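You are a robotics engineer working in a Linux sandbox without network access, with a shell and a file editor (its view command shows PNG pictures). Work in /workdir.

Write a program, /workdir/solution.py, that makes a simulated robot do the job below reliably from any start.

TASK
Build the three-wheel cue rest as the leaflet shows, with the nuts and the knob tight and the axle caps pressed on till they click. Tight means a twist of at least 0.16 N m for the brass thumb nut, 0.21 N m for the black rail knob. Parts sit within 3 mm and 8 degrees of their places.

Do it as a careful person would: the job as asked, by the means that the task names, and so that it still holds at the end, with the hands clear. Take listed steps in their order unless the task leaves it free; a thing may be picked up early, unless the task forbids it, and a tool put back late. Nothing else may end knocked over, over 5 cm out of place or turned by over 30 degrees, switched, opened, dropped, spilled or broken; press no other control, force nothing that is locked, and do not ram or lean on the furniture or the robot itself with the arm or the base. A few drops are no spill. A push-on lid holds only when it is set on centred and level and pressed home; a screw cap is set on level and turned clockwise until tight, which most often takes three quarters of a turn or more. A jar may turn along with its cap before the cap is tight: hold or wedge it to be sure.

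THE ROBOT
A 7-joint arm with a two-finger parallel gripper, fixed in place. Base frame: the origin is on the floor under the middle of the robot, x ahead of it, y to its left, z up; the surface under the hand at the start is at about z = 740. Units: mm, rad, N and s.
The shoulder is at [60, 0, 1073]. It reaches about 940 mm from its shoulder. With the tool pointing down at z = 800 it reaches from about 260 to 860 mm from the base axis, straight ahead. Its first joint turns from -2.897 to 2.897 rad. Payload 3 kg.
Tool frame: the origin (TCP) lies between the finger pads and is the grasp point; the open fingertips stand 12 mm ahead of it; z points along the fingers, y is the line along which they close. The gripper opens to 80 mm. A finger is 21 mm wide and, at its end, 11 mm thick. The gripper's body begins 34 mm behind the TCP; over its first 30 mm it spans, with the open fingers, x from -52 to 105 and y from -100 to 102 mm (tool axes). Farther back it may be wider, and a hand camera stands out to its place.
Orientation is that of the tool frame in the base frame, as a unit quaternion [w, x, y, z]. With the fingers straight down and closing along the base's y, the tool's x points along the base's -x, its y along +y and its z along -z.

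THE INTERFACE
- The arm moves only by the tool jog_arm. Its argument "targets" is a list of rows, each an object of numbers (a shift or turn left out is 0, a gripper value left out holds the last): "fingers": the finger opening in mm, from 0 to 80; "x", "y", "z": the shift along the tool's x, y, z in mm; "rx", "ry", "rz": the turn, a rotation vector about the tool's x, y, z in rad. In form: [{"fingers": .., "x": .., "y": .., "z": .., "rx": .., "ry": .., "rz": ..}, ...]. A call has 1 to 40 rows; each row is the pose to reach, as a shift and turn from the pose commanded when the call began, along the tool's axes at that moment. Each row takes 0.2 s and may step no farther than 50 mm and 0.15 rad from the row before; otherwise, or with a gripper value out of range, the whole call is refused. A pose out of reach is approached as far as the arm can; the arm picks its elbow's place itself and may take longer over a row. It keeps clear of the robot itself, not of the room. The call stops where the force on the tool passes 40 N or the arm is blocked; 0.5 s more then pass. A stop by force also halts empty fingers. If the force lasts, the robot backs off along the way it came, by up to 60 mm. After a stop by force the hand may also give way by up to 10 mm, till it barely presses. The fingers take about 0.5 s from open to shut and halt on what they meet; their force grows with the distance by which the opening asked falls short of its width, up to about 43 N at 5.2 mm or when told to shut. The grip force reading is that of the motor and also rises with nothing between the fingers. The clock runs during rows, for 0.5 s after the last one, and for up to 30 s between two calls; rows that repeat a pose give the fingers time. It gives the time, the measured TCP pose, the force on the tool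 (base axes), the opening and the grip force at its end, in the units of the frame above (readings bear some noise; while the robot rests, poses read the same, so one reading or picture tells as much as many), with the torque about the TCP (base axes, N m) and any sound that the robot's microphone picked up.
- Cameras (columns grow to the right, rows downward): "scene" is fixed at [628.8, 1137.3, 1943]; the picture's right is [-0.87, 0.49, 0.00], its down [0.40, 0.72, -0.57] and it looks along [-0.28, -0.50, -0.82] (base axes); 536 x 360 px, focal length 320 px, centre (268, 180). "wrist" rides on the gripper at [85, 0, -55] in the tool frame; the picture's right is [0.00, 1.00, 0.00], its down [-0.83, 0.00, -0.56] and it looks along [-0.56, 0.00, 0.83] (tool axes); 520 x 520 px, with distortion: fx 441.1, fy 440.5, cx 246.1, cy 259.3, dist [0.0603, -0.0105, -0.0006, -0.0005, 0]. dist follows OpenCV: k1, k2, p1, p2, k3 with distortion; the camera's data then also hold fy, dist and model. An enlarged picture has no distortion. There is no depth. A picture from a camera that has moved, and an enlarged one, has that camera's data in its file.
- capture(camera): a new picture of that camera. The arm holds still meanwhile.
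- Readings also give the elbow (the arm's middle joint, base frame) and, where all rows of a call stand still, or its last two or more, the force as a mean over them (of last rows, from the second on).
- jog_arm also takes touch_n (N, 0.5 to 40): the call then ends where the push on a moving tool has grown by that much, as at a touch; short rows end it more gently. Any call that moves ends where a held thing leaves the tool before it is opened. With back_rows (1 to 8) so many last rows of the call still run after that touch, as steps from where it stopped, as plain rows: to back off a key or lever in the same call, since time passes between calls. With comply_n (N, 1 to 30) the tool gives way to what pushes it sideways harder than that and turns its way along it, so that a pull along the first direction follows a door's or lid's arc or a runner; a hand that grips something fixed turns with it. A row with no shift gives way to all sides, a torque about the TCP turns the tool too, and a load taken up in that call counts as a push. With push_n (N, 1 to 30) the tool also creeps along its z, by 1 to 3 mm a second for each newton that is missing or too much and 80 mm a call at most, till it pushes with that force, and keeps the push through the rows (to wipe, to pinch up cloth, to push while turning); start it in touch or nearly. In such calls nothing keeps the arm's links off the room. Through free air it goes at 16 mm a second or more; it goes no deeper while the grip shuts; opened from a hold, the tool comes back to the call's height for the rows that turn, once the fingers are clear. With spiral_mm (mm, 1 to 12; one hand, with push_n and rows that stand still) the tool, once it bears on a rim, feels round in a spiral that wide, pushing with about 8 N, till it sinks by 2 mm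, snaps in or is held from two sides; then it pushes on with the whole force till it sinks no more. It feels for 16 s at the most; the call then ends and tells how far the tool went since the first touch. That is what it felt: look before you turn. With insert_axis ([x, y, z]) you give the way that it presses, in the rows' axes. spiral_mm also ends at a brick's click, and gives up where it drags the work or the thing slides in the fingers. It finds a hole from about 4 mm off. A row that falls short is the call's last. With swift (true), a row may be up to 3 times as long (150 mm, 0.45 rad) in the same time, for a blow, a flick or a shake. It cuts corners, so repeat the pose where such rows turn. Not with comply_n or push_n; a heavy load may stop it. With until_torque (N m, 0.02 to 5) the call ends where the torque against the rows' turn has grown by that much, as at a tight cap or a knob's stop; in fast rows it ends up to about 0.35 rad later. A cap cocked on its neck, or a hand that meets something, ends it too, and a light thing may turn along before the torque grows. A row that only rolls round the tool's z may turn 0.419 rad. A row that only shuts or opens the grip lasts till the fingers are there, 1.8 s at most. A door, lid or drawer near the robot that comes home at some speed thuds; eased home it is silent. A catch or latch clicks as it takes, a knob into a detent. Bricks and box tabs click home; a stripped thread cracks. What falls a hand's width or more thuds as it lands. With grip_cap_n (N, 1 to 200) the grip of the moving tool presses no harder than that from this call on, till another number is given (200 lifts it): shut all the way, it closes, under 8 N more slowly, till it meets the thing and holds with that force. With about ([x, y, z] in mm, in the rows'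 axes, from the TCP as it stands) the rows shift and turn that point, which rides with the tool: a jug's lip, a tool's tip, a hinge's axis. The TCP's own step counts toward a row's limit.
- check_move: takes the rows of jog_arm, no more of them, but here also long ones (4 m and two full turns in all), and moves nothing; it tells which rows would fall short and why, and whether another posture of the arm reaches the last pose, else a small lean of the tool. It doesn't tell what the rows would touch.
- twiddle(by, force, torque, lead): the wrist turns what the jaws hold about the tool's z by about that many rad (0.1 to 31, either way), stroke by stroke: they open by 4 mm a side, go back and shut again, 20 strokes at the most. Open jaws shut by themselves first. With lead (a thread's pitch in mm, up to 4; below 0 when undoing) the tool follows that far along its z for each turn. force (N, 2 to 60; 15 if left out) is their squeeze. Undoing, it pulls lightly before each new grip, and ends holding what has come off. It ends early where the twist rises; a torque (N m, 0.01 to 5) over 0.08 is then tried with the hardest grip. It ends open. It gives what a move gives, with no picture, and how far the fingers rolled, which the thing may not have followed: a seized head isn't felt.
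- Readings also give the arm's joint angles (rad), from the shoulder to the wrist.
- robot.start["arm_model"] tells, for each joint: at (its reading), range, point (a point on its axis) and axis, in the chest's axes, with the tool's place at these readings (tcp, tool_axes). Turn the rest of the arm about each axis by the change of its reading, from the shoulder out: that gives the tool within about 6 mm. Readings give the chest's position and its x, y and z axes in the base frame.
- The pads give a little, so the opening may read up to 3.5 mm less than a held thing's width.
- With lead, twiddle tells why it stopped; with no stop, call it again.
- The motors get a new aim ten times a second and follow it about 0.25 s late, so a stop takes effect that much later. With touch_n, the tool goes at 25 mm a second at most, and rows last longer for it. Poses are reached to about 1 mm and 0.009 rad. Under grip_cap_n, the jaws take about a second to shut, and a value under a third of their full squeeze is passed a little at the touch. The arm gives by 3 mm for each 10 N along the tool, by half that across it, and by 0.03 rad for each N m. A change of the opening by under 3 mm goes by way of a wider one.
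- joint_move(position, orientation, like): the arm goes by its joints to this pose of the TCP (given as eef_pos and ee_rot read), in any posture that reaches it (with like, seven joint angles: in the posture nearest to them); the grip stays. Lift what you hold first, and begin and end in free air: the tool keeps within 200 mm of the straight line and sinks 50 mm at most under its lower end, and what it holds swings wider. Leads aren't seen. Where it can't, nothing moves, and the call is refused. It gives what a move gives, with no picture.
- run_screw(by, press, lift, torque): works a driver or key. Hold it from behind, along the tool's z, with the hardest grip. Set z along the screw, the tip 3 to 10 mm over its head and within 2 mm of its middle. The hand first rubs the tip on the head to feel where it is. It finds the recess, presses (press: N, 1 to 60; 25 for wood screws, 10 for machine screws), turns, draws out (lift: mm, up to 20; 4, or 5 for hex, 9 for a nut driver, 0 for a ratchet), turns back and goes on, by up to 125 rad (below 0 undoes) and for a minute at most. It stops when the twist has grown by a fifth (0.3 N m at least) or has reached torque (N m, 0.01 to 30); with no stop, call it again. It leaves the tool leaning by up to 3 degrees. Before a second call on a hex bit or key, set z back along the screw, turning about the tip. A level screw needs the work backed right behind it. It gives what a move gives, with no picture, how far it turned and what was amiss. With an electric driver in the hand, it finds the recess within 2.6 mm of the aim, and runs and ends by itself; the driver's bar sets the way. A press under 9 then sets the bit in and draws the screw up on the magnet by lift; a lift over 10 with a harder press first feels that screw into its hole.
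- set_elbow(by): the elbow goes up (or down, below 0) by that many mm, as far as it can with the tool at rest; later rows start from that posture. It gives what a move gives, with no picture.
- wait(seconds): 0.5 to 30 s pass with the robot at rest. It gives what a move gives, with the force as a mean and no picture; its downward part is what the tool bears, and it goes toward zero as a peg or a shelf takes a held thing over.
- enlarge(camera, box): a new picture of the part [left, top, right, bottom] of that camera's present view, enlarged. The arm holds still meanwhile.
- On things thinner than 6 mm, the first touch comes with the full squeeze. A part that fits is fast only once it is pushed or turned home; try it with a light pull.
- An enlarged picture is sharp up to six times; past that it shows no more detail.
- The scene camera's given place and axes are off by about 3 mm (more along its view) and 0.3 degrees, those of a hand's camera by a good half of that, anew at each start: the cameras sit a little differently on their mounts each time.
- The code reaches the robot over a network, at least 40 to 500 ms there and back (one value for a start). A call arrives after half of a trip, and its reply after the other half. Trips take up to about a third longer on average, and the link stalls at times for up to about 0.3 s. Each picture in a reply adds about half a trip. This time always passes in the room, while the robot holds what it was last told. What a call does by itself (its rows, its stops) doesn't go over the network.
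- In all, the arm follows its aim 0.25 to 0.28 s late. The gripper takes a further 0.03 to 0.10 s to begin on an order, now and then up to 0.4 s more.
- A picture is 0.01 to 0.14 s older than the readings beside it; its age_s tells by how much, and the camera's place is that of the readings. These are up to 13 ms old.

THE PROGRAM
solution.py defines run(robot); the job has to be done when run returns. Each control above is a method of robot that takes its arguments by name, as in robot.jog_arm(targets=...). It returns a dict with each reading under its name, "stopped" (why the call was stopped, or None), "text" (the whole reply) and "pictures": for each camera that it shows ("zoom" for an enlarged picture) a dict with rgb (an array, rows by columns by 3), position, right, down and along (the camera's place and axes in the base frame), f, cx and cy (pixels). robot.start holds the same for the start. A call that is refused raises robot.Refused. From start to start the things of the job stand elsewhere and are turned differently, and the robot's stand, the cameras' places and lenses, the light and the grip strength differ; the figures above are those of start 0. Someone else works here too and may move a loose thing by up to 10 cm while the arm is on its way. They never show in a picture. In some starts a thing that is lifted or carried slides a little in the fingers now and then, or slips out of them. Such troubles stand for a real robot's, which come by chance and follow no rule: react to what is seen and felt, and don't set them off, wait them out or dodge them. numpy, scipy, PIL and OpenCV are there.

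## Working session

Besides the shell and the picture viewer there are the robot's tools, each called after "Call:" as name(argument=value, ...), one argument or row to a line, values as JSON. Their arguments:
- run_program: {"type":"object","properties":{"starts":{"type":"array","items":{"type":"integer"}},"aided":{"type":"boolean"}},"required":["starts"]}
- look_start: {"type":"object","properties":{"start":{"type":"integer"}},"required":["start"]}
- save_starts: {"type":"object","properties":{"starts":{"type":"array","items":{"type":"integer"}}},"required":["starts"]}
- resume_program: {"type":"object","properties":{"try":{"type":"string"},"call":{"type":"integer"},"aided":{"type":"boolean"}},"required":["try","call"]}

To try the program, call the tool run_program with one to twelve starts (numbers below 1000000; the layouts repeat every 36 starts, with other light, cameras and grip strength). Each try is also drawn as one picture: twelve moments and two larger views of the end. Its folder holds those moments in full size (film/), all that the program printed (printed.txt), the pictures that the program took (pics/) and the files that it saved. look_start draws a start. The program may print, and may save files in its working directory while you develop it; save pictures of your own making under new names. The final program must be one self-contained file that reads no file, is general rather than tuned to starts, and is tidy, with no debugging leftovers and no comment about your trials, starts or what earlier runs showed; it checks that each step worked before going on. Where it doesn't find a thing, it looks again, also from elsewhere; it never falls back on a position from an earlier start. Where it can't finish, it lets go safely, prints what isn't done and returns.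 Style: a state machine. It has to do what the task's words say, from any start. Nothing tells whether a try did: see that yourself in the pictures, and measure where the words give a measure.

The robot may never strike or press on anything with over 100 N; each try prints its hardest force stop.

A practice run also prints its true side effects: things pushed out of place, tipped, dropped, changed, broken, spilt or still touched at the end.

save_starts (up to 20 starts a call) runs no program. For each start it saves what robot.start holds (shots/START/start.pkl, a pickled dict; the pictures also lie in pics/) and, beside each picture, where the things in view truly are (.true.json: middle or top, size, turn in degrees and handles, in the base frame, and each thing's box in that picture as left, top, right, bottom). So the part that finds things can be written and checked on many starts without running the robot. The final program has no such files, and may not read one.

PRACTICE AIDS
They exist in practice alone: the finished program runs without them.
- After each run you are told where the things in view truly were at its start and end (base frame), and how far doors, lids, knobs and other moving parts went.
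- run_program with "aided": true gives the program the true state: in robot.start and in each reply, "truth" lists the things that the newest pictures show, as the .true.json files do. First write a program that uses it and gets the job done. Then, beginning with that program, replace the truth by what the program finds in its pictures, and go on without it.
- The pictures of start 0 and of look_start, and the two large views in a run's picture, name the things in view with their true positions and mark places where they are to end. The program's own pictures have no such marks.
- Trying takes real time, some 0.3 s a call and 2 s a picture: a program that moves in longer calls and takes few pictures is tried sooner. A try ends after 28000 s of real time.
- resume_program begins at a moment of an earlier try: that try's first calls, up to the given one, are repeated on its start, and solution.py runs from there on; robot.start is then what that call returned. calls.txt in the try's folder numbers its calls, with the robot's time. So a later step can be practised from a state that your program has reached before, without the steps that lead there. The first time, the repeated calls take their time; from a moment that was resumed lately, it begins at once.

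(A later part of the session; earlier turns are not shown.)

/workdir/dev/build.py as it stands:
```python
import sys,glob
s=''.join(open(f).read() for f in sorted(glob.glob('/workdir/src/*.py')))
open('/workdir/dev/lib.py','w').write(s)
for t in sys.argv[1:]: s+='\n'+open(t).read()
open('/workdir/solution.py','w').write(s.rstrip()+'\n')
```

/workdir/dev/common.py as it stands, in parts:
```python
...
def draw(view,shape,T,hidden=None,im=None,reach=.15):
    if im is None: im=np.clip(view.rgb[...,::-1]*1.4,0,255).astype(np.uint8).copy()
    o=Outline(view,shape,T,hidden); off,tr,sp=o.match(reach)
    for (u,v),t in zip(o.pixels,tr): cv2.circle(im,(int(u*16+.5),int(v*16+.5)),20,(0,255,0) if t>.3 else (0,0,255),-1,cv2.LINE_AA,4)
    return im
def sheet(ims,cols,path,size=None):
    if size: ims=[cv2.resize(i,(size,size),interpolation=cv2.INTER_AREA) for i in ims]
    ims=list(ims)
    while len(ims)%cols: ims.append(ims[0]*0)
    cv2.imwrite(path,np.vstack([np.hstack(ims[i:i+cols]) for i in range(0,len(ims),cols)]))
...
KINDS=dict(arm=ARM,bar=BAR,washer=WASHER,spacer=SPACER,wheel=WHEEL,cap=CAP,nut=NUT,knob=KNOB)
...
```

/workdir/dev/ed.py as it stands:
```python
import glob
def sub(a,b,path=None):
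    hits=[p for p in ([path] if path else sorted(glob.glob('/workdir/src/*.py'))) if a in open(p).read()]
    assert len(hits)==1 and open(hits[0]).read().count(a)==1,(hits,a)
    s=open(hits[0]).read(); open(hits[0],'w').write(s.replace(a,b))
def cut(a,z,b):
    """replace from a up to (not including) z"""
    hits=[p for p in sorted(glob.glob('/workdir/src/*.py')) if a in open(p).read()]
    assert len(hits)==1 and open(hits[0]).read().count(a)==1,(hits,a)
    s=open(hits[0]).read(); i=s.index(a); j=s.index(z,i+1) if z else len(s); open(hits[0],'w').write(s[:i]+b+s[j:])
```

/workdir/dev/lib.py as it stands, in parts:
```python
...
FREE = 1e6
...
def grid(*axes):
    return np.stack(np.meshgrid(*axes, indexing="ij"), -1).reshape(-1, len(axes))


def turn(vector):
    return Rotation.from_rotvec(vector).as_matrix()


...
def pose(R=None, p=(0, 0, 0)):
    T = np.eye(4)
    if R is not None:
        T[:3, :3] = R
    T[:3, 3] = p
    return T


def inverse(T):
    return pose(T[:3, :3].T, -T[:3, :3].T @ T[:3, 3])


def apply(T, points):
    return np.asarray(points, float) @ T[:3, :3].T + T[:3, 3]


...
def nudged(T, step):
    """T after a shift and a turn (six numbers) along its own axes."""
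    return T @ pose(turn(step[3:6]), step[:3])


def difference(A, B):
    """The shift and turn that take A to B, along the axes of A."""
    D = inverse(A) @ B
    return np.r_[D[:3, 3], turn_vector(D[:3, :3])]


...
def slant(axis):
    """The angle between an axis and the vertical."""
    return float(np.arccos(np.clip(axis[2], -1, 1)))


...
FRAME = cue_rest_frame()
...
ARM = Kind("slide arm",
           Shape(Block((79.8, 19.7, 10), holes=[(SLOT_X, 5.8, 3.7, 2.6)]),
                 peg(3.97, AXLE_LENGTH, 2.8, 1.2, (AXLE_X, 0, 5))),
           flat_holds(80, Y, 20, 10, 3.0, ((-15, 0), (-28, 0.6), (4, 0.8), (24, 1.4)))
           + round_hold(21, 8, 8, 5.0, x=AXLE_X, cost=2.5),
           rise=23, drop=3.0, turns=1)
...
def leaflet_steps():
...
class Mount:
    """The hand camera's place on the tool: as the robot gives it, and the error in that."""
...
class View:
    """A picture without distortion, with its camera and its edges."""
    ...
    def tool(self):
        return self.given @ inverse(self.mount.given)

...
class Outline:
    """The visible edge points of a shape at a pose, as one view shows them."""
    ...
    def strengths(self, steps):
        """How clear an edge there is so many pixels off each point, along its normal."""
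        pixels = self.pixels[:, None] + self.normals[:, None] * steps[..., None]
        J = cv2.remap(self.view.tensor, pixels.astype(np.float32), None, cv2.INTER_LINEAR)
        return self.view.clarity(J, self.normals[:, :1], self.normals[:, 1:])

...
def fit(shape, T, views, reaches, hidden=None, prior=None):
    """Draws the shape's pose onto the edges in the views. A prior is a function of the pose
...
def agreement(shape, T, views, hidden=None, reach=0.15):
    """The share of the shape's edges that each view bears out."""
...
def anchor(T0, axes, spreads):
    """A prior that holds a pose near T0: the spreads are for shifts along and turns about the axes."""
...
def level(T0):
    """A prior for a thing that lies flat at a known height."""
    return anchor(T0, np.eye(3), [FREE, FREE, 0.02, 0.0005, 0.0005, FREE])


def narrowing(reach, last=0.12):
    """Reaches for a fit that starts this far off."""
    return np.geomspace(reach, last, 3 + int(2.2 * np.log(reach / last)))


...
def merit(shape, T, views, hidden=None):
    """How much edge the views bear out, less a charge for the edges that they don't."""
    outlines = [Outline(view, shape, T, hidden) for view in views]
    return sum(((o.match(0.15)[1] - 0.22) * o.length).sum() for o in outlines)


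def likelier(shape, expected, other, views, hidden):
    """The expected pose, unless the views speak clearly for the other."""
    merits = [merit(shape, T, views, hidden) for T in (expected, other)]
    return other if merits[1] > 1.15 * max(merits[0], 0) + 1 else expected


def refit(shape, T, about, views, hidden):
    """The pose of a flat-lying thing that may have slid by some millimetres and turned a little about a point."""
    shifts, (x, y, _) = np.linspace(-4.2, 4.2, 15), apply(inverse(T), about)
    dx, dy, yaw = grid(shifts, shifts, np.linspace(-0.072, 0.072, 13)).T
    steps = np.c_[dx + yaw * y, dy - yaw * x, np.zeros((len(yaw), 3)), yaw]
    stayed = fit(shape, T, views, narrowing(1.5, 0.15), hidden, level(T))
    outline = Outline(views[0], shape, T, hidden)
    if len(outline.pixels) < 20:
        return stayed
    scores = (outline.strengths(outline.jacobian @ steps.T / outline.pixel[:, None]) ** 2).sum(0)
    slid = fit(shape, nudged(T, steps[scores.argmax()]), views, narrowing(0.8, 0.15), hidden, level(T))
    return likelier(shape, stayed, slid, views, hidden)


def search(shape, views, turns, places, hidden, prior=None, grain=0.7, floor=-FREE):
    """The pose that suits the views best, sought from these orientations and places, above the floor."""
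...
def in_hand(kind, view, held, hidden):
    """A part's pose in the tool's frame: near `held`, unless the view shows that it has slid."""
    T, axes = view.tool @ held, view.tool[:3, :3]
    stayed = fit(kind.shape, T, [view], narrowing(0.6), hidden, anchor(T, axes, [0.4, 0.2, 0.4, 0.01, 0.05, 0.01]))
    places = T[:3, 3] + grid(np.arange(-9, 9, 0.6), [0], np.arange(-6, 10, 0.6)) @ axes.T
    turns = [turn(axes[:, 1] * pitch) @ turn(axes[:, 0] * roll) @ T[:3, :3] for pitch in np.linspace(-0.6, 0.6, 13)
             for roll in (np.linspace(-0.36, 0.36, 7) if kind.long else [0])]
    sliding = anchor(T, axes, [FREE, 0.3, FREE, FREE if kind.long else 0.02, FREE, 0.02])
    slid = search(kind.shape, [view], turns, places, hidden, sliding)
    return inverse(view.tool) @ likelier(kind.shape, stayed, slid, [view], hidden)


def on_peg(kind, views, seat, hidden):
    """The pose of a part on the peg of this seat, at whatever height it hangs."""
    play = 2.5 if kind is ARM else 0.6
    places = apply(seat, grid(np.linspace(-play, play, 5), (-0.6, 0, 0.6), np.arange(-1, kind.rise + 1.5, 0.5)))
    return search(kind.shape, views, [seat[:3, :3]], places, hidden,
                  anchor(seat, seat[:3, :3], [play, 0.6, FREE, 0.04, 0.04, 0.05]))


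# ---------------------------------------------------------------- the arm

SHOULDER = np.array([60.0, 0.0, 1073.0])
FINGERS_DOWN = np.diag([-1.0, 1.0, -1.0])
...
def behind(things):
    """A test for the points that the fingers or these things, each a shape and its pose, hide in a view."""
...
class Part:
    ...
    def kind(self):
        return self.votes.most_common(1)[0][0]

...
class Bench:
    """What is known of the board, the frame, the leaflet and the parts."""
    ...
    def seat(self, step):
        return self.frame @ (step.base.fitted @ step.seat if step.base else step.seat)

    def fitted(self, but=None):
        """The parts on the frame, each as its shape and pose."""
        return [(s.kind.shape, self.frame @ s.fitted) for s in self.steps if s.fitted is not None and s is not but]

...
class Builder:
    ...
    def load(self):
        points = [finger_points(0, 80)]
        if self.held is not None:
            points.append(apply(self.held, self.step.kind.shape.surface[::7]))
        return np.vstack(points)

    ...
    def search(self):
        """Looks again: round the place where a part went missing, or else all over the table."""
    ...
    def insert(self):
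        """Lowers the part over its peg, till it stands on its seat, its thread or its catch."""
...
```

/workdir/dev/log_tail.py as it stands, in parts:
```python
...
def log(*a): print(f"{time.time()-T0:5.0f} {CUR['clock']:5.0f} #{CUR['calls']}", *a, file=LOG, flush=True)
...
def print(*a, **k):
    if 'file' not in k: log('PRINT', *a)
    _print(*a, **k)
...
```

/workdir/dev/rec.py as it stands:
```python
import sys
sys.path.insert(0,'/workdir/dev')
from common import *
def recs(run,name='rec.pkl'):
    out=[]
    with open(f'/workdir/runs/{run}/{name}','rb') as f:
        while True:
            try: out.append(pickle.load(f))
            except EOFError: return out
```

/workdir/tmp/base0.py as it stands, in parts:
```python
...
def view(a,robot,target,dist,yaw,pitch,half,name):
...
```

View /workdir/tmp/a.png

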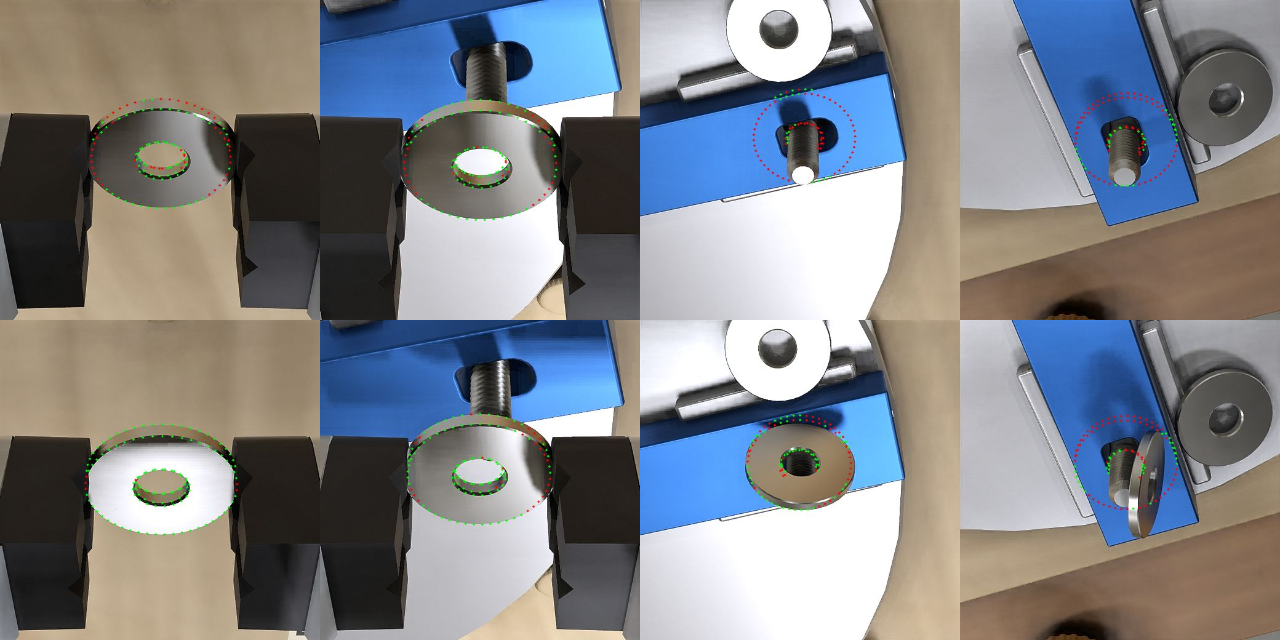

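```bash
cd /workdir; cat >> dev/rec.py <<'EOF'
BYNAME={k.name:k for k in KINDS.values()}
def views_of(run,r):
    m=Mount(r['mount'][0]); m.error,m.scale=r['mount'][1:]; out=[]
    for v in r['views']:
        f=f"/workdir/runs/{run}/pics/{v['call']:03d}_zoom.png"
        p=json.load(open(f.replace('.png','.json'))); p['rgb']=cv2.imread(f)[...,::-1]
        w=View(p,m,v['opening']); assert np.abs(w.given-v['given']).max()<0.2,(w.given,v['given']); w.given=v['given']; out.append(w)
    return out
def bench_of(r):
    steps=leaflet_steps()
    for s,f in zip(steps,r['fitted']): s.fitted=f
    b=Bench.__new__(Bench); b.frame,b.steps,b.loose=r['frame'],steps,[]
    return b,steps[r['step']]
def truth_of(r,kind,T):
    p=apply(T,[0,0,12.5]) if kind is ARM else T[:3,3]
    ts=[t for t in r['truth'] if t['name'].endswith(kind.name.split()[-1])]
    if not ts: return None,None
    t=min(ts,key=lambda t:np.linalg.norm(t['centre']-p)); return np.array(t['centre'])-p,t.get('tilt')
RUNS=sorted(p.split('/')[-1] for p in glob.glob('/workdir/runs/021_start*'))
EOF
cat > tmp/h.py <<'EOF'
import sys; sys.path.insert(0,'/workdir/dev')
from rec import *
np.set_printoptions(precision=1,suppress=True,linewidth=200)
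from collections import defaultdict
E=defaultdict(list)
for run in RUNS+[p.split('/')[-1] for p in glob.glob('/workdir/runs/018_start*')]:
    for r in recs(run):
        if r['what']!='in_hand': continue
        k=BYNAME[r['kind']]; tool=r['views'][0]['given']@inverse(r['mount'][0]); T=tool@r['out']
        d,tilt=truth_of(r,k,T)
        if d is None: continue
        d=tool[:3,:3].T@d; E[k.name].append(d)
        mv=(r['out']-r['near'])[:3,3]
        if np.linalg.norm(d)>2 or np.linalg.norm(mv)>2: print(run[4:],r['views'][0]['call'],k.name,'out',r['out'][:3,3],'moved',mv,'err',d,'tilt',tilt,round(np.degrees(slant(T[:3,2]))))
for k,v in E.items(): print(k,len(v),np.median(v,0),np.percentile(np.abs(v),90,axis=0))
EOF
OMP_NUM_THREADS=1 python3 tmp/h.py
```

```text
start11 199 slide arm out [-14.5   0.1  14.9] moved [0.2 0.  2.9] err [ 1.1 -0.2 -0.6] tilt 4 5
start11 1053 thumb nut out [-10.9   0.   10.4] moved [-5.   0.   2.2] err [ 4.8  0.5 -2.9] tilt 180 179
start12 1554 clamp bar out [39.   0.1 14.1] moved [0.  0.1 4. ] err [-1.  -1.1  0. ] tilt 4 5
start15 223 washer out [-6.7  0.  15.5] moved [-6.6  0.   6.3] err [ 7.1  0.4 -5.4] tilt 0 5
start15 229 washer out [-6.6  0.1 15.4] moved [ 0.1  0.  -0. ] err [ 7.3  0.1 -5.4] tilt 5 1
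start15 313 washer out [-3.5  0.1 14.1] moved [-4.2 -0.1  5. ] err [ 5.1 -0.4 -3.4] tilt 1 4
start16 65 slide arm out [ 4.   0.1 12.5] moved [-0.4 -0.   2.6] err [-0.4  0.3 -0.9] tilt 3 4
start16 944 spacer out [-4.   0.2 18.8] moved [-4.1  0.2  8.7] err [ 4.8 -0.4 -8.3] tilt 0 33
start19 63 slide arm out [-15.6   0.1  13.6] moved [-0.4 -0.1  5.4] err [ 0.5  0.1 -0.7] tilt 8 9
start7 1326 axle cap out [-7.7 -0.2  5.5] moved [-10.4  -0.2  -5.5] err [ 66.3 -74.4  50.5] tilt 0 39
start7 1350 axle cap out [-0.6 -0.1  8.9] moved [-0.3 -0.1 -0.3] err [ 16.  -66.1  36.9] tilt 0 1
start7 1356 axle cap out [-0.6 -0.1  9. ] moved [-0. -0.  0.] err [ 146.2 -240.9   62.1] tilt 0 3
start7 1970 axle cap out [-0.  -0.1  9.2] moved [-0.2 -0.1 -0.2] err [  2.2 -50.1  35.3] tilt 0 0
start7 1976 axle cap out [-0.1 -0.1  9.2] moved [-0. -0.  0.] err [  1.5 -50.3  15.4] tilt 0 3
start8 442 slide arm out [0.2 0.2 6.5] moved [ 8.7  0.2 11.5] err [23.  -0.2 -9.8] tilt 27 155
start18 980 axle cap out [0.6 0.3 7.4] moved [ 0.8  0.  -2.2] err [-0.8 -0.  -0.6] tilt 0 1
start2 241 washer out [-6.3 -0.  14.9] moved [-6.3 -0.   6.2] err [ 5.9 -0.2 -4.3] tilt 1 4
start2 247 washer out [-6.1 -0.  14.9] moved [ 0.1  0.  -0.1] err [ 6.5 -0.2 -4.9] tilt 5 0
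start4 941 spacer out [-2.3 -0.1 11.6] moved [-2.7  0.   1.7] err [ 3.9  0.4 -2.2] tilt 8 6
start4 1155 axle cap out [ 0.4 -0.2  7.5] moved [ 0.2 -0.1 -2.1] err [-0.2  0.4  0.2] tilt 1 1
start6 635 spacer out [-4.  -0.3 13.1] moved [-3.9 -0.1  2.7] err [ 4.   1.  -3.4] tilt 8 7
start1 489 thumb nut out [0.2 0.  8.5] moved [-0.2  0.   0.1] err [-76.5 288.5  13.3] tilt 0 0
start1 495 thumb nut out [0.1 0.  8.5] moved [-0.1  0.   0.1] err [-119.7   70.5   15.2] tilt 0 0
start1 896 axle cap out [0.4 0.  9.9] moved [0.  0.  0.2] err [ -19.4 -219.    46.3] tilt 0 0
start1 902 axle cap out [0.3 0.  9.9] moved [-0.  0.  0.] err [43.6 24.4  9.3] tilt 0 0
start1 914 axle cap out [0.3 0.  9.9] moved [-0.  0.  0.] err [43.6 24.2 10.6] tilt 0 0
start14 794 wheel out [-1.1  0.2 10.2] moved [-0.2  0.   2.1] err [-0.1  0.2  0.3] tilt 0 0
slide arm 145 [ 0.2  0.  -0.1] [0.9 0.8 0.7]
washer 111 [ 0.1 -0.  -0.1] [1.  0.8 0.8]
thumb nut 105 [ 0.2 -0.1 -0.1] [1.  0.9 0.7]
spacer 103 [ 0.1  0.  -0. ] [1.  0.9 0.7]
wheel 86 [-0.1  0.1 -0.1] [0.8 0.8 0.6]
axle cap 162 [-0. -0. -0.] [0.9 1.  0.6]
clamp bar 27 [ 0.1 -0.2 -0. ] [0.8 1.  0.8]
rail knob 12 [0.  0.2 0. ] [0.6 0.5 0.7]
```

```bash
cd /workdir; cat > tmp/h2.py <<'EOF'
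import sys; sys.path.insert(0,'/workdir/dev')
from rec import *
np.set_printoptions(precision=2,suppress=True,linewidth=200)
ims=[]
for s,c in ((15,223),(15,313),(16,944),(11,1053),(7,1326),(8,442)):
    run=f'021_start{s}'; r=next(r for r in recs(run) if r['what']=='in_hand' and r['views'][0]['call']==c)
    kind=BYNAME[r['kind']]; view=views_of(run,r)[0]; hidden=behind([]); held=r['near']
    T, axes = view.tool @ held, view.tool[:3, :3]
    stayed = fit(kind.shape, T, [view], narrowing(0.6), hidden, anchor(T, axes, [0.4, 0.2, 0.4, 0.01, 0.05, 0.01]))
    out=view.tool@r['out']; loose=fit(kind.shape, T, [view], narrowing(1.5), hidden, anchor(T, axes, [2, 0.3, 2, 0.05, 0.2, 0.02]))
    print(s,c,kind.name,'near',held[:3,3],held[:2,2],'w',view.opening)
    for n,X_ in (('stayed',stayed),('out',out),('loose',loose)):
        H=inverse(view.tool)@X_; print('   ',n,H[:3,3],H[:3,2],'merit %.1f ag %.2f'%(merit(kind.shape,X_,[view],hidden),agreement(kind.shape,X_,[view],hidden)[0]))
    ims.append(draw(view,kind.shape,stayed,hidden))
sheet(ims,3,'/workdir/tmp/a.png',400)
EOF
OMP_NUM_THREADS=1 python3 tmp/h2.py
```

```text
Traceback (most recent call last):
  File "/workdir/tmp/h2.py", line 7, in <module>
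    kind=BYNAME[r['kind']]; view=views_of(run,r)[0]; hidden=behind([]); held=r['near']
                                 ~~~~~~~~^^^^^^^
  File "/workdir/dev/rec.py", line 15, in views_of
    p=json.load(open(f.replace('.png','.json'))); p['rgb']=cv2.imread(f)[...,::-1]
                ~~~~^^^^^^^^^^^^^^^^^^^^^^^^^^^
FileNotFoundError: [Errno 2] No such file or directory: '/workdir/runs/021_start15/pics/223_zoom.json'
```

View /workdir/tmp/a.png

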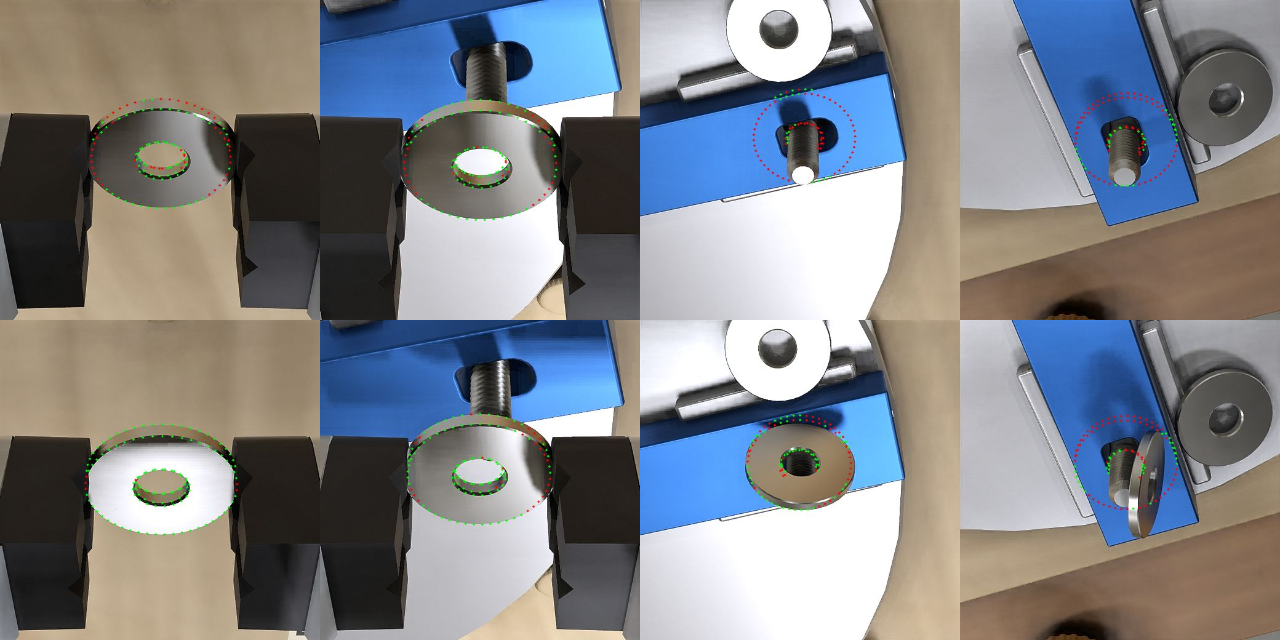

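```bash
cd /workdir; python3 - <<'EOF'
p='dev/rec.py'; s=open(p).read()
s=s.replace('''        f=f"/workdir/runs/{run}/pics/{v['call']:03d}_zoom.png"\n''','''        f=pic_files(run)[v['call']]\n''')
s=s.replace("def views_of","""@cache
def pic_files(run):
    calls=[int(l.split()[0]) for l in open(f'/workdir/runs/{run}/calls.txt') if l.split()[-1]=='enlarge']
    fs=sorted(glob.glob(f'/workdir/runs/{run}/pics/*_zoom.png'),key=lambda f:int(f.split('/')[-1].split('_')[0]))
    return dict(zip(calls,fs))
def views_of""")
open(p,'w').write(s)
EOF
OMP_NUM_THREADS=1 python3 tmp/h2.py
```

```text
15 223 washer near [-0.08  0.    9.17] [ 0. -0.] w 18.8
    stayed [0.29 0.07 9.75] [-0.03 -0.   -1.  ] merit 19.0 ag 0.37
    out [-6.68  0.03 15.45] [ 0.09 -0.01 -1.  ] merit 24.7 ag 0.42
    loose [ 0.12  0.22 10.13] [-0. -0. -1.] merit 45.3 ag 0.61
15 313 washer near [0.69 0.22 9.07] [0.01 0.  ] w 18.9
    stayed [0.74 0.24 9.22] [-0.  0. -1.] merit 4.3 ag 0.24
    out [-3.47  0.12 14.07] [ 0.07  0.   -1.  ] merit 37.4 ag 0.53
    loose [ 1.47  0.25 10.1 ] [-0.    0.01 -1.  ] merit 50.5 ag 0.65
16 944 spacer near [ 0.03  0.   10.11] [-0.14  0.  ] w 13.5
    stayed [ 0.18  0.18 10.46] [-0.16 -0.   -0.99] merit 26.5 ag 0.46
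    out [-4.05  0.18 18.79] [-0.66 -0.01 -0.75] merit 32.8 ag 0.57
    loose [-0.06  0.19 10.64] [-0.16 -0.   -0.99] merit 27.3 ag 0.47
11 1053 thumb nut near [-5.96  0.    8.21] [-0.69 -0.01] w 24.6
    stayed [-6.2   0.06  8.01] [-0.7  -0.01  0.71] merit 34.2 ag 0.40
    out [-10.94   0.02  10.39] [-0.7  -0.01  0.71] merit 42.5 ag 0.44
    loose [-8.14  0.11  8.93] [-0.66 -0.02  0.75] merit 45.8 ag 0.45
7 1326 axle cap near [ 2.7  -0.   11.01] [-0.65  0.  ] w 13.7
    stayed [ 2.63 -0.1  10.97] [-0.65  0.01 -0.76] merit 17.8 ag 0.47
    out [-7.69 -0.22  5.53] [-0.61  0.02 -0.8 ] merit 37.4 ag 0.59
    loose [ 2.34 -0.12 11.11] [-0.64  0.02 -0.77] merit 18.1 ag 0.48
8 442 slide arm near [-8.54  0.   -5.  ] [-0.95 -0.  ] w 19.3
    stayed [-8.5  -0.02 -5.02] [-0.94 -0.    0.34] merit 2.9 ag 0.24
    out [0.17 0.21 6.54] [-0.93 -0.    0.38] merit 33.0 ag 0.60
    loose [-7.49  0.17 -6.01] [-0.88 -0.    0.47] merit 17.8 ag 0.53
```

View /workdir/tmp/a.png

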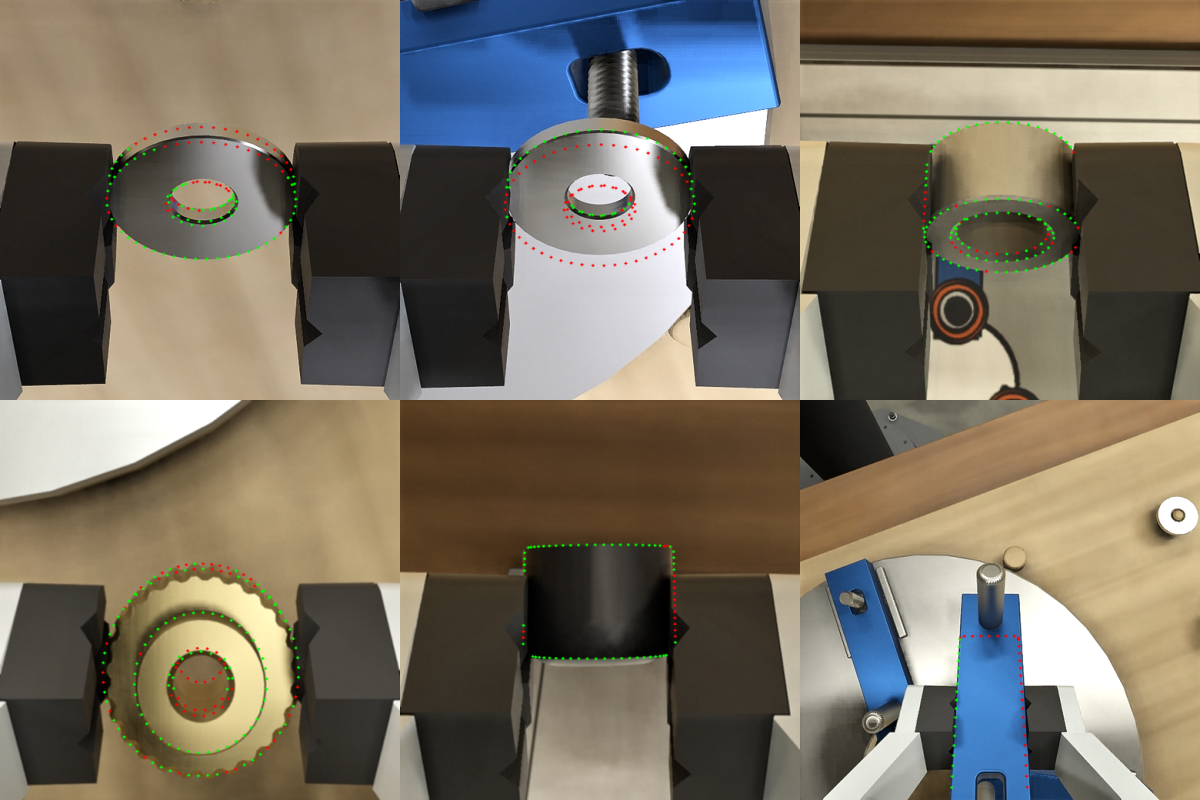

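```bash
cd /workdir; cat > tmp/p5.py <<'EOF'
import sys,re; sys.path.insert(0,'/workdir/dev')
from ed import *
cut('''def likelier(''','''def refit(''','''def likeliest(shape, expected, others, views, hidden):
    """The expected pose, unless the views speak for another, the more clearly the farther off that is."""
    def worth(T):
        shift, turned = np.split(difference(expected, T), 2)
        return 0.9 * merit(shape, T, views, hidden) - 1.5 * np.linalg.norm(shift) - 15 * np.linalg.norm(turned)

    best = max(others, key=worth)
    return best if worth(best) > merit(shape, expected, views, hidden) else expected


''')
sub("likelier(shape, stayed, slid, views, hidden)","likeliest(shape, stayed, [slid], views, hidden)")
cut('''    places = T[:3, 3] + grid(np.arange(-9, 9, 0.6)''','''

def on_peg''','''    turns = [turn(axes[:, 1] * pitch) @ turn(axes[:, 0] * roll) @ T[:3, :3] for pitch in np.linspace(-0.6, 0.6, 13)
             for roll in (np.linspace(-0.36, 0.36, 7) if kind.long else [0])]
    sliding = anchor(T, axes, [1.0, 0.3, 2.0, FREE if kind.long else 0.02, FREE, 0.02])
    slid = [search(kind.shape, [view], turns, T[:3, 3] + np.outer(np.arange(-8, 9, 0.3), way), hidden, sliding)
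            for way in (axes[:, 0], axes[:, 2])]
    slid.append(fit(kind.shape, T, [view], narrowing(1.5), hidden, sliding))
    return inverse(view.tool) @ likeliest(kind.shape, stayed, slid, [view], hidden)
''')
EOF
python3 tmp/p5.py; python3 dev/build.py; cat > dev/t_hand.py <<'EOF'
import sys; sys.path.insert(0,'/workdir/dev')
from rec import *
from multiprocessing import Pool
np.set_printoptions(precision=1,suppress=True,linewidth=200)
def job(run):
    out=[]; rng=np.random.default_rng(1)
    for r in recs(run):
        if r['what']!='in_hand': continue
        k=BYNAME[r['kind']]; view=views_of(run,r)[0]; near=r['near']
        d0,_=truth_of(r,k,view.tool@near)
        if d0 is None or np.linalg.norm(d0)>15: continue
        if (run,r['views'][0]['call']) in (('021_start15',229),('021_start8',442)): continue
        H=in_hand(k,view,near,behind([])); d,tilt=truth_of(r,k,view.tool@H); d=view.tool[:3,:3].T@d
        sl=np.r_[rng.normal(0,1.0),0,rng.uniform(-1,4)]; pitch=rng.normal(0,0.1)
        N=pose(turn(Y*pitch)@H[:3,:3],H[:3,3]-sl)
        H2=in_hand(k,view,N,behind([])); e=(H2-H)[:3,3]; a=np.linalg.norm(H2[:3,2]-H[:3,2])
        out.append((run[4:],r['views'][0]['call'],k.name,d,(H-near)[:3,3],sl,e,a,agreement(k.shape,view.tool@H,[view],behind([]))[0]))
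    return out
if __name__=='__main__':
    R=sum(Pool(2).map(job,RUNS),[])
    for r in R:
        if np.linalg.norm(r[3])>2 or r[8]<.35: print('real',*r[:5],'ag %.2f'%r[8])
    bad=[r for r in R if np.linalg.norm(r[6])>1.6 or r[7]>.1]
    print(len(R),'bad sim',len(bad),Counter(r[2] for r in bad))
    for r in bad[:25]: print('sim',*r[:3],r[5],r[6],'%.2f'%r[7])
    for k in BYNAME: print(k,np.percentile([np.abs(r[6]) for r in R if r[2]==k],[50,90],axis=0).ravel(),np.percentile([r[8]*10 for r in R if r[2]==k],[0,5,50]))
EOF
export OMP_NUM_THREADS=1 OPENBLAS_NUM_THREADS=1; time python3 dev/t_hand.py
```

```text
real start11 199 slide arm [ 0.4 -0.2  2.5] [-0.1  0.  -0.1] ag 0.44
252 bad sim 13 Counter({'washer': 7, 'slide arm': 4, 'spacer': 1, 'axle cap': 1})
sim start0 234 washer [-2.7  0.   2.6] [ 2.9 -0.  -2.1] 0.03
sim start11 301 washer [-2.7  0.   2.6] [ 2.9  0.  -2.1] 0.03
sim start12 61 slide arm [0.3 0.  3.8] [ 0.3  0.2 -1.6] 0.03
sim start12 175 slide arm [-0.7  0.   2.9] [ 0.5  0.  -2.9] 0.07
sim start12 293 washer [-2.7  0.   2.6] [ 2.9 -0.  -2.1] 0.04
sim start13 165 slide arm [-0.7  0.   2.9] [ 0.7  0.1 -2.7] 0.05
sim start13 277 slide arm [-2.7  0.   2.6] [ 1.4  0.2 -1.8] 0.01
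sim start15 307 washer [-2.7  0.   2.6] [ 2.8  0.  -2.2] 0.04
sim start16 220 washer [-2.7  0.   2.6] [ 2.9 -0.  -2.2] 0.03
sim start16 944 spacer [-0.1  0.   2.3] [1.5 0.1 3.3] 0.56
sim start17 352 washer [-2.7  0.   2.6] [ 2.8 -0.  -2.1] 0.04
sim start7 252 washer [-2.7  0.   2.6] [ 2.8  0.  -2.2] 0.03
sim start7 1521 axle cap [-1.3  0.   0.4] [ 0.5 -0.2 -1.1] 0.13
slide arm [0.2 0.  0.2 0.7 0.1 0.8] [4.4 5.3 6.2]
clamp bar [0.1 0.  0.1 0.2 0.  0.2] [5.  5.1 5.7]
washer [0.9 0.  0.7 2.8 0.  2.1] [4.7 5.2 6. ]
spacer [0.3 0.  0.2 0.5 0.1 0.3] [4.4 4.5 4.9]
wheel [0.1 0.  0.1 0.4 0.  0.3] [5.5 5.5 5.9]
axle cap [0.3 0.  0.2 0.5 0.1 0.5] [4.7 4.9 5.4]
thumb nut [0.4 0.  0.3 0.7 0.  0.5] [4.  4.4 4.9]
rail knob [0.6 0.  0.2 0.6 0.  0.3] [5.4 5.4 5.9]
real	3m31.971s
user	5m43.545s
sys	0m5.316s
```

```bash
cd /workdir; cat > tmp/pg.py <<'EOF'
import re,glob,numpy as np
from collections import defaultdict
np.set_printoptions(precision=2,suppress=True,linewidth=200)
G=defaultdict(list)
for f in sorted(glob.glob('/workdir/runs/018_*/log.txt')+glob.glob('/workdir/runs/021_*/log.txt')):
    for l in open(f):
        m=re.search(r' (CHECK|SCREW) \d+ (.*) hitches',l)
        if m: state,kind=m.groups()
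        m=re.search(r'#(\d+) +on_peg \[(.*?)\] ag \[(.*?)\] (.*)',l)
        if m:
            off=np.array(m[2].split(),float); ag=np.array(m[3].split(),float)
            t=re.search(r'truth d \[(.*?)\] tilt (\d+)',m[4]); d=np.linalg.norm(np.array(t[1].split(),float)) if t else 99
            if d<2 and min(int(t[2]),180-int(t[2]))<8: G[kind,state].append(ag.mean())
            if (d<2 and ag.mean()<.4) or (2<=d<40 or (d>=40 and ag.mean()<.42)) and ag.mean()>.2: print(f.split('/')[-2],m[1],state,kind,off[:3],ag,'d %.1f'%d,t and t[2])
for k,v in G.items(): print(k,len(v),np.percentile(v,[0,2,10,50]))
EOF
python3 tmp/pg.py
```

```text
018_start1 97 CHECK slide arm [ 2.86 -0.31  0.22] [0.45] d 2.9 0
018_start1 340 SCREW thumb nut [0.01 0.5  1.23] [0.39] d 0.5 0
018_start10 191 CHECK slide arm [1.88 0.47 1.2 ] [0.45] d 2.5 0
018_start14 74 CHECK slide arm [1.74 0.03 0.57] [0.5] d 3.3 0
018_start18 1034 CHECK axle cap [0.86 0.87 3.48] [0.55] d 5.3 0
018_start2 82 CHECK slide arm [ 1.59 -0.64  1.15] [0.49] d 2.8 0
018_start2 259 CHECK washer [-0.26 -0.21 -0.86] [0.41] d 10.1 65
018_start3 76 CHECK slide arm [ 2.03 -0.44  0.75] [0.46] d 3.7 0
018_start3 80 CHECK slide arm [ 1.42 -0.38 -0.04] [0.46 0.39] d 2.3 0
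018_start5 197 CHECK slide arm [ 1.7   0.6  -0.41] [0.4] d 3.0 0
018_start6 169 CHECK slide arm [-0.55  0.16  1.52] [0.36] d 2.2 0
018_start9 287 SCREW thumb nut [0.09 0.7  5.79] [0.38] d 1.1 0
018_start9 638 CHECK spacer [-0.08  0.03  0.91] [0.16 0.14 0.51] d 2.4 0
018_start9 1135 SCREW rail knob [ 0.2   0.04 -0.26] [0.41] d 99.0 None
021_start0 72 CHECK slide arm [ 1.85 -0.27  0.24] [0.54] d 2.2 0
021_start0 138 CHECK slide arm [ 1.8  -0.05  0.82] [0.23] d 33.3 3
021_start0 283 CHECK washer [ 0.01 -0.37 -2.99] [0.23] d 19.2 34
021_start0 907 CHECK spacer [-0.28 -0.14  0.62] [0.14 0.13 0.55] d 3.8 0
021_start11 322 CHECK slide arm [0.15 0.48 1.73] [0.34] d 3.6 0
021_start11 330 CHECK slide arm [ 0.66 -0.2   0.4 ] [0.32 0.31 0.37] d 2.7 0
021_start12 1321 CHECK axle cap [ 0.04  0.34 -1.97] [0.23] d 48.9 90
021_start12 1325 CHECK axle cap [-0.26  0.41 -2.05] [0.24 0.29] d 48.7 90
021_start13 75 CHECK slide arm [ 1.53 -0.47  0.3 ] [0.48] d 3.1 0
021_start13 325 CHECK slide arm [ 0.77 -0.54  0.14] [0.54] d 2.2 0
021_start15 76 CHECK slide arm [1.85 0.18 0.86] [0.51] d 2.0 0
021_start15 115 CHECK slide arm [-0.47  0.44 -0.14] [0.38] d 1.8 0
021_start15 326 CHECK washer [-0.2   0.37  1.83] [0.37] d 8.7 74
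021_start15 330 CHECK washer [-0.26  0.33  0.49] [0.35 0.22] d 9.8 74
021_start7 79 CHECK slide arm [1.6  0.3  0.47] [0.47] d 2.8 0
021_start7 274 CHECK slide arm [0.16 0.46 0.04] [0.39] d 1.5 0
021_start7 315 CHECK washer [-0.32 -0.2  -1.14] [0.22 0.21 0.18] d 20.0 33
021_start8 76 CHECK slide arm [1.56 0.37 0.22] [0.49] d 2.6 0
('slide arm', 'CHECK') 82 [0.38 0.4  0.47 0.54]
('washer', 'CHECK') 49 [0.53 0.55 0.57 0.61]
('thumb nut', 'SCREW') 184 [0.38 0.41 0.43 0.47]
('thumb nut', 'CHECK') 63 [0.49 0.49 0.51 0.54]
('spacer', 'CHECK') 52 [0.5  0.55 0.57 0.62]
('wheel', 'CHECK') 39 [0.55 0.56 0.57 0.6 ]
('axle cap', 'CHECK') 42 [0.5  0.51 0.55 0.61]
('clamp bar', 'CHECK') 12 [0.52 0.53 0.55 0.62]
('rail knob', 'SCREW') 16 [0.45 0.46 0.47 0.48]
('rail knob', 'CHECK') 4 [0.61 0.61 0.61 0.64]
```

```bash
cd /workdir; export W=170; dev/lg 021_start11 318 480 | grep -v "likeness\|locate spacer\|locate axle\|CHOOSE\|INSPECT\|CARRY" | cut -c1-150 | head -60; cd runs/021_start11; python3 - <<'EOF'
import cv2,glob,numpy as np
fs=[f for f in sorted(glob.glob('d0*.jpg')) if 318<=int(f[1:5])<=420]
print(fs)
ims=[cv2.resize(cv2.imread(f)[:,-520:],(300,300)) for f in fs][:8]
while len(ims)%4: ims.append(ims[0]*0)
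cv2.imwrite('/workdir/tmp/a.png',np.vstack([np.hstack(ims[i:i+4]) for i in range(0,len(ims),4)]))
EOF
```

```text
#318 frame [-0.06 -0.24 -0.04] seat [-0.06 -0.21] ag [0.53]
#318 on_peg [-0.23 0.51 0.35 -0. 0.01 -0. ] ag [0.65] truth d [-0.24 -0.13 -0.29] tilt 0
#318 CHECK 0 slide arm hitches 2
#322 frame [-0.06 0.31 0.14] seat [-0.06 0.23] ag [0.47]
#322 on_peg [ 0.15 0.48 1.73 0.01 0.04 -0.02] ag [0.34] truth d [ 2.85 -0.47 -2.18] tilt 0
#326 frame [-0.09 -0.16 0.04] seat [-0.09 -0.18] ag [0.58]
#326 on_peg [-1.77 -0.27 0.25 0.02 0.01 0. ] ag [0.44 0.57] truth d [ 0.75 -1.08 -0.7 ] tilt 0
#330 frame [ 0.42 0.13 -0.03] seat [0.41 0.15] ag [0.36]
#330 on_peg [ 0.66 -0.2 0.4 0. -0.02 0.01] ag [0.32 0.31 0.37] truth d [ 2.37 -1.02 -0.83] tilt 0
#338 locate washer [594.87 350.57 758.53] tilt 1 ag [0.57 0.67] spot [-0.8 3.25] truth d [ 0.13 -0.57 -0.53] tilt 0
#338 PICK 4 washer hitches 0
#338 grasp w 20 32 yaw 0.73 lean 0.01 held [-0. 0. 9.2] [0. 0.] r 640
#349 in_hand [-0.43 0.1 9.26] moved [-0.02 0.1 0.13] axis [ 0. -0.01] ag [0.6] w 18.7 truth d [-0.1 -0.16 0.19] tilt 2
#351 INSERT 4 washer hitches 0
#353 frame [-0.62 0. -0.02] seat [-0.61 -0.01] ag [0.54]
#355 in_hand [-0.46 0.13 9.29] moved [-0.03 0.03 0.03] axis [ 0.01 -0.01] ag [0.59] w 18.7 truth d [-0.51 -0.51 -0.24] tilt 1
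#360 {'touch_n': 4} ['r 7: touch'] [0.7, -0.7, 0.2] 18.7
#360 height 3.44 xy [-0.13 0.81] F [ 0.7 -0.7 0.2]
#363 CHECK 4 washer hitches 0
#367 frame [ 0.23 0.51 -0.17] seat [0.34 0.44] ag [0.55]
#367 on_peg [-0.26 0.29 1.18 -0. -0.01 0. ] ag [0.57] truth d [ 0.28 -0.27 -1.32] tilt 0
#367 CHECK 1 slide arm hitches 0
#371 frame [ 0.23 -0.17 -0.07] seat [ 0.26 -0.19] ag [0.45]
#371 on_peg [-0.3 0.62 -0.83 0. -0.02 -0. ] ag [0.45] truth d [ 0.39 -0.18 0.22] tilt 0
#379 locate washer [617.24 53.86 754.95] tilt 52 ag [0.17 0.19] spot [2.59 2.6 ]
#387 locate washer [629.97 20.4 754.53] tilt 59 ag [0.17 0.17] spot [1.84 3.12]
#395 locate washer [570.67 67.51 757.13] tilt 1 ag [0.19 0.17] spot [3.42 3.92]
#403 locate washer [534.69 31.32 745.01] tilt 11 ag [0.24 0.27] spot [-0.93 -1.09] truth d [ 46.31 158.68 26.99] tilt 0
#411 locate washer [759.58 -23.78 754.86] tilt 23 ag [0.26 0.24] spot [1.52 2.07] truth d [-178.58 213.78 17.14] tilt 0
#419 locate washer [830.8 -22.27 744.95] tilt 12 ag [0.19 0.23] spot [-2.22 -1.15] truth d [-129.8 282.27 27.05] tilt 0
#427 locate washer [ 830.29 -137.33 775.88] tilt 30 ag [0.08 0.57] spot [-2.27 -8.11] truth d [-249.29 327.33 -3.88] tilt 0
#427 locate rail knob [ 819.93 -143.38 759.2 ] tilt 0 ag [0.52 0.57] spot [ 8.1 -2.06] truth d [ 0.07 -0.62 -1.2 ] tilt 0
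#427 SEARCH 5 washer hitches 0
#445 {'wheel': 3, 'clamp bar': 1, 'rail knob': 1, 'thumb nut': 3, 'axle cap': 3, 'spacer': 4} [ 1.01 -0.23 5.12] 0.9991393168602064 [-0.29 0.27 0.17]
#453 locate washer [761.2 209.59 753.19] tilt 46 ag [0.2 0.28] spot [-1.07 0.3 ] truth d [-60.2 50.41 18.81] tilt 0
#461 locate washer [618.47 55.84 751.57] tilt 58 ag [0.19 0.19] spot [0.69 1.86]
#469 locate washer [627.9 16.56 765.04] tilt 59 ag [0.19 0.16] spot [3.52 6.93]
#477 locate washer [570.81 62.05 762.87] tilt 59 ag [0.15 0.18] spot [3.38 8.11]
['d0318_peg_washer.jpg', 'd0322_peg_slidearm.jpg', 'd0326_peg_slidearm.jpg', 'd0330_peg_slidearm.jpg', 'd0338_loc_washer.jpg', 'd0349_hand_washer.jpg', 'd0355_hand_washer.jpg', 'd0367_peg_washer.jpg', 'd0371_peg_slidearm.jpg', 'd0379_loc_washer.jpg', 'd0387_loc_washer.jpg', 'd0395_loc_washer.jpg', 'd0403_loc_washer.jpg', 'd0411_loc_washer.jpg', 'd0419_loc_washer.jpg']
```

View /workdir/tmp/a.png

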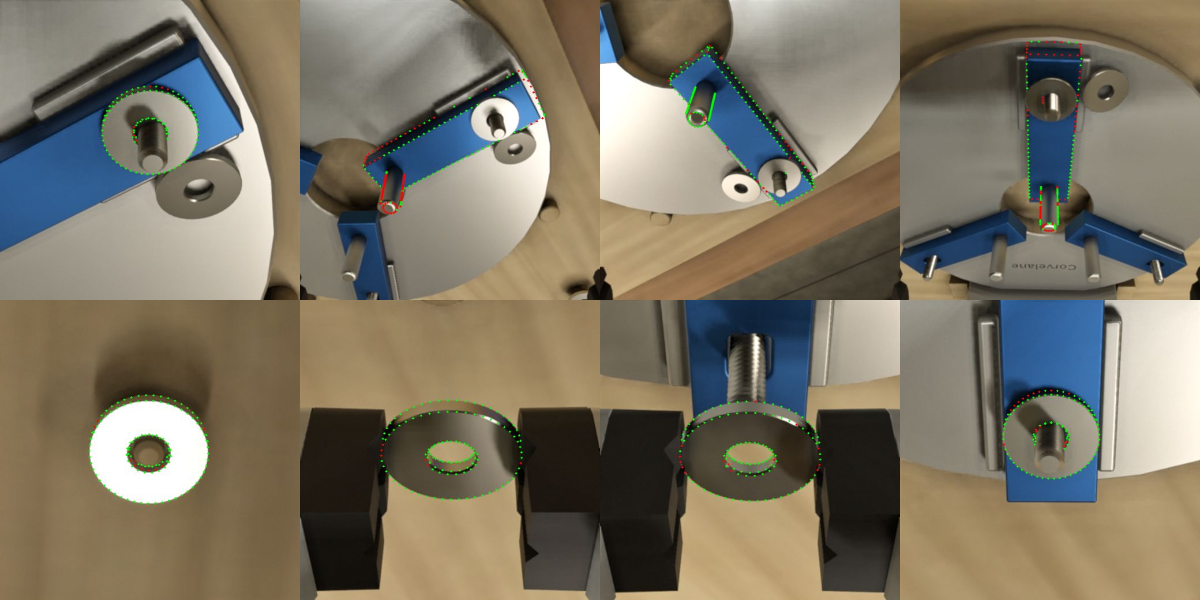

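```bash
cd /workdir; cat > tmp/p6.py <<'EOF'
import sys,re; sys.path.insert(0,'/workdir/dev')
from ed import *
cut('''def on_peg(''',None,'''def on_peg(kind, views, seat, hidden):
    """The pose of a part on the peg of this seat: down on the seat, or hanging higher."""
    play = 2.5 if kind is ARM else 0.6
    seated = fit(kind.shape, refit(kind.shape, seat, seat[:3, 3], views, hidden), views, narrowing(0.4), hidden,
                 anchor(seat, seat[:3, :3], [play, 0.6, 0.2, 0.01, 0.01, 0.05]))
    places = apply(seat, grid(np.linspace(-play, play, 5), (-0.6, 0, 0.6), np.arange(0, kind.rise + 1.5, 0.5)))
    hanging = search(kind.shape, views, [seat[:3, :3]], places, hidden,
                     anchor(seat, seat[:3, :3], [play, 0.6, FREE, 0.04, 0.04, 0.05]))
    return likeliest(kind.shape, seated, [hanging], views, hidden)

''')
cut('''    stayed = fit(shape, T, views, narrowing(1.5, 0.15), hidden, level(T))''','''    return likeliest(shape, stayed, [slid]''','''    outlines = [Outline(view, shape, T, hidden) for view in views]
    scores = sum((o.strengths(o.jacobian @ steps.T / o.pixel[:, None]) ** 2).sum(0) for o in outlines if len(o.pixels))
    stayed = fit(shape, T, views, narrowing(1.5, 0.15), hidden, level(T))
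    slid = fit(shape, nudged(T, steps[np.argmax(scores)]), views, narrowing(0.8, 0.15), hidden, level(T))
''')
EOF
python3 tmp/p6.py; python3 dev/build.py; cat > dev/t_peg.py <<'EOF'
import sys; sys.path.insert(0,'/workdir/dev')
from rec import *
from multiprocessing import Pool
np.set_printoptions(precision=2,suppress=True,linewidth=200)
def job(run):
    out=[]
    for r in recs(run):
        if r['what']!='on_peg': continue
        k=BYNAME[r['kind']]; views=views_of(run,r)[-2:]; b,step=bench_of(r); hidden=behind(b.fitted(step)+[(FRAME,b.frame)]); seat=r['near']
        T=on_peg(k,views,seat,hidden); d,tilt=truth_of(r,k,T); d0,_=truth_of(r,k,r['out'])
        if d is None: continue
        out.append((run[4:],r['views'][-1]['call'],k.name,difference(seat,T),agreement(k.shape,T,views,hidden),d,d0,tilt))
    return out
if __name__=='__main__':
    R=sum(Pool(2).map(job,RUNS),[]); n=np.linalg.norm
    for r in R:
        if (2<n(r[5]) and r[4].min()>.25 and n(r[5])<45) or (n(r[5])<2 and r[4].min()<.4): print(*r[:3],r[3][:3],r[4],'d',r[5],'was %.1f'%n(r[6]),r[7])
    for k in BYNAME:
        a=[r for r in R if r[2]==k and min(n(r[5]),n(r[6]))<3]
        print(k,len(a),'new',np.percentile([n(r[5]) for r in a],[50,90,100]),'old',np.percentile([n(r[6]) for r in a],[50,90,100]))
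EOF
export OMP_NUM_THREADS=1 OPENBLAS_NUM_THREADS=1; time python3 dev/t_peg.py
```

```text
start11 330 slide arm [-1.19 -0.23 -0.17] [0.58 0.37] d [ 0.86 -1.11 -0.26] was 2.7 0
start11 1132 thumb nut [-0.46 -1.53  0.39] [0.43] d [ 1.77 -0.3   1.09] was 0.9 0
start12 515 thumb nut [1.11 0.89 0.34] [0.42] d [ 1.62 -0.48  1.18] was 0.5 0
start12 1410 axle cap [ 0.08 -0.04 -0.06] [0.54] d [ 1.29  1.27 -0.88] was 1.6 0
start15 326 washer [-0.77 -0.6   0.06] [0.33] d [ 2.46 -5.27  9.09] was 8.7 74
start7 670 thumb nut [1.34 0.91 0.29] [0.46] d [1.19 1.38 1.36] was 0.9 0
slide arm 61 new [0.88 1.41 1.83] old [1.13 2.16 3.62]
clamp bar 3 new [0.66 0.93 1.  ] old [0.7  1.22 1.35]
washer 20 new [0.58 1.18 1.46] old [0.69 1.49 1.71]
spacer 17 new [0.96 1.37 1.61] old [0.98 1.58 1.71]
wheel 9 new [0.82 1.02 1.05] old [0.65 0.97 1.11]
axle cap 15 new [0.83 1.03 2.01] old [0.87 1.39 1.55]
thumb nut 82 new [0.8  1.53 2.27] old [0.74 1.14 1.83]
rail knob 5 new [1.06 1.2  1.25] old [1.07 1.11 1.13]
real	5m58.389s
user	9m16.509s
sys	0m12.146s
```

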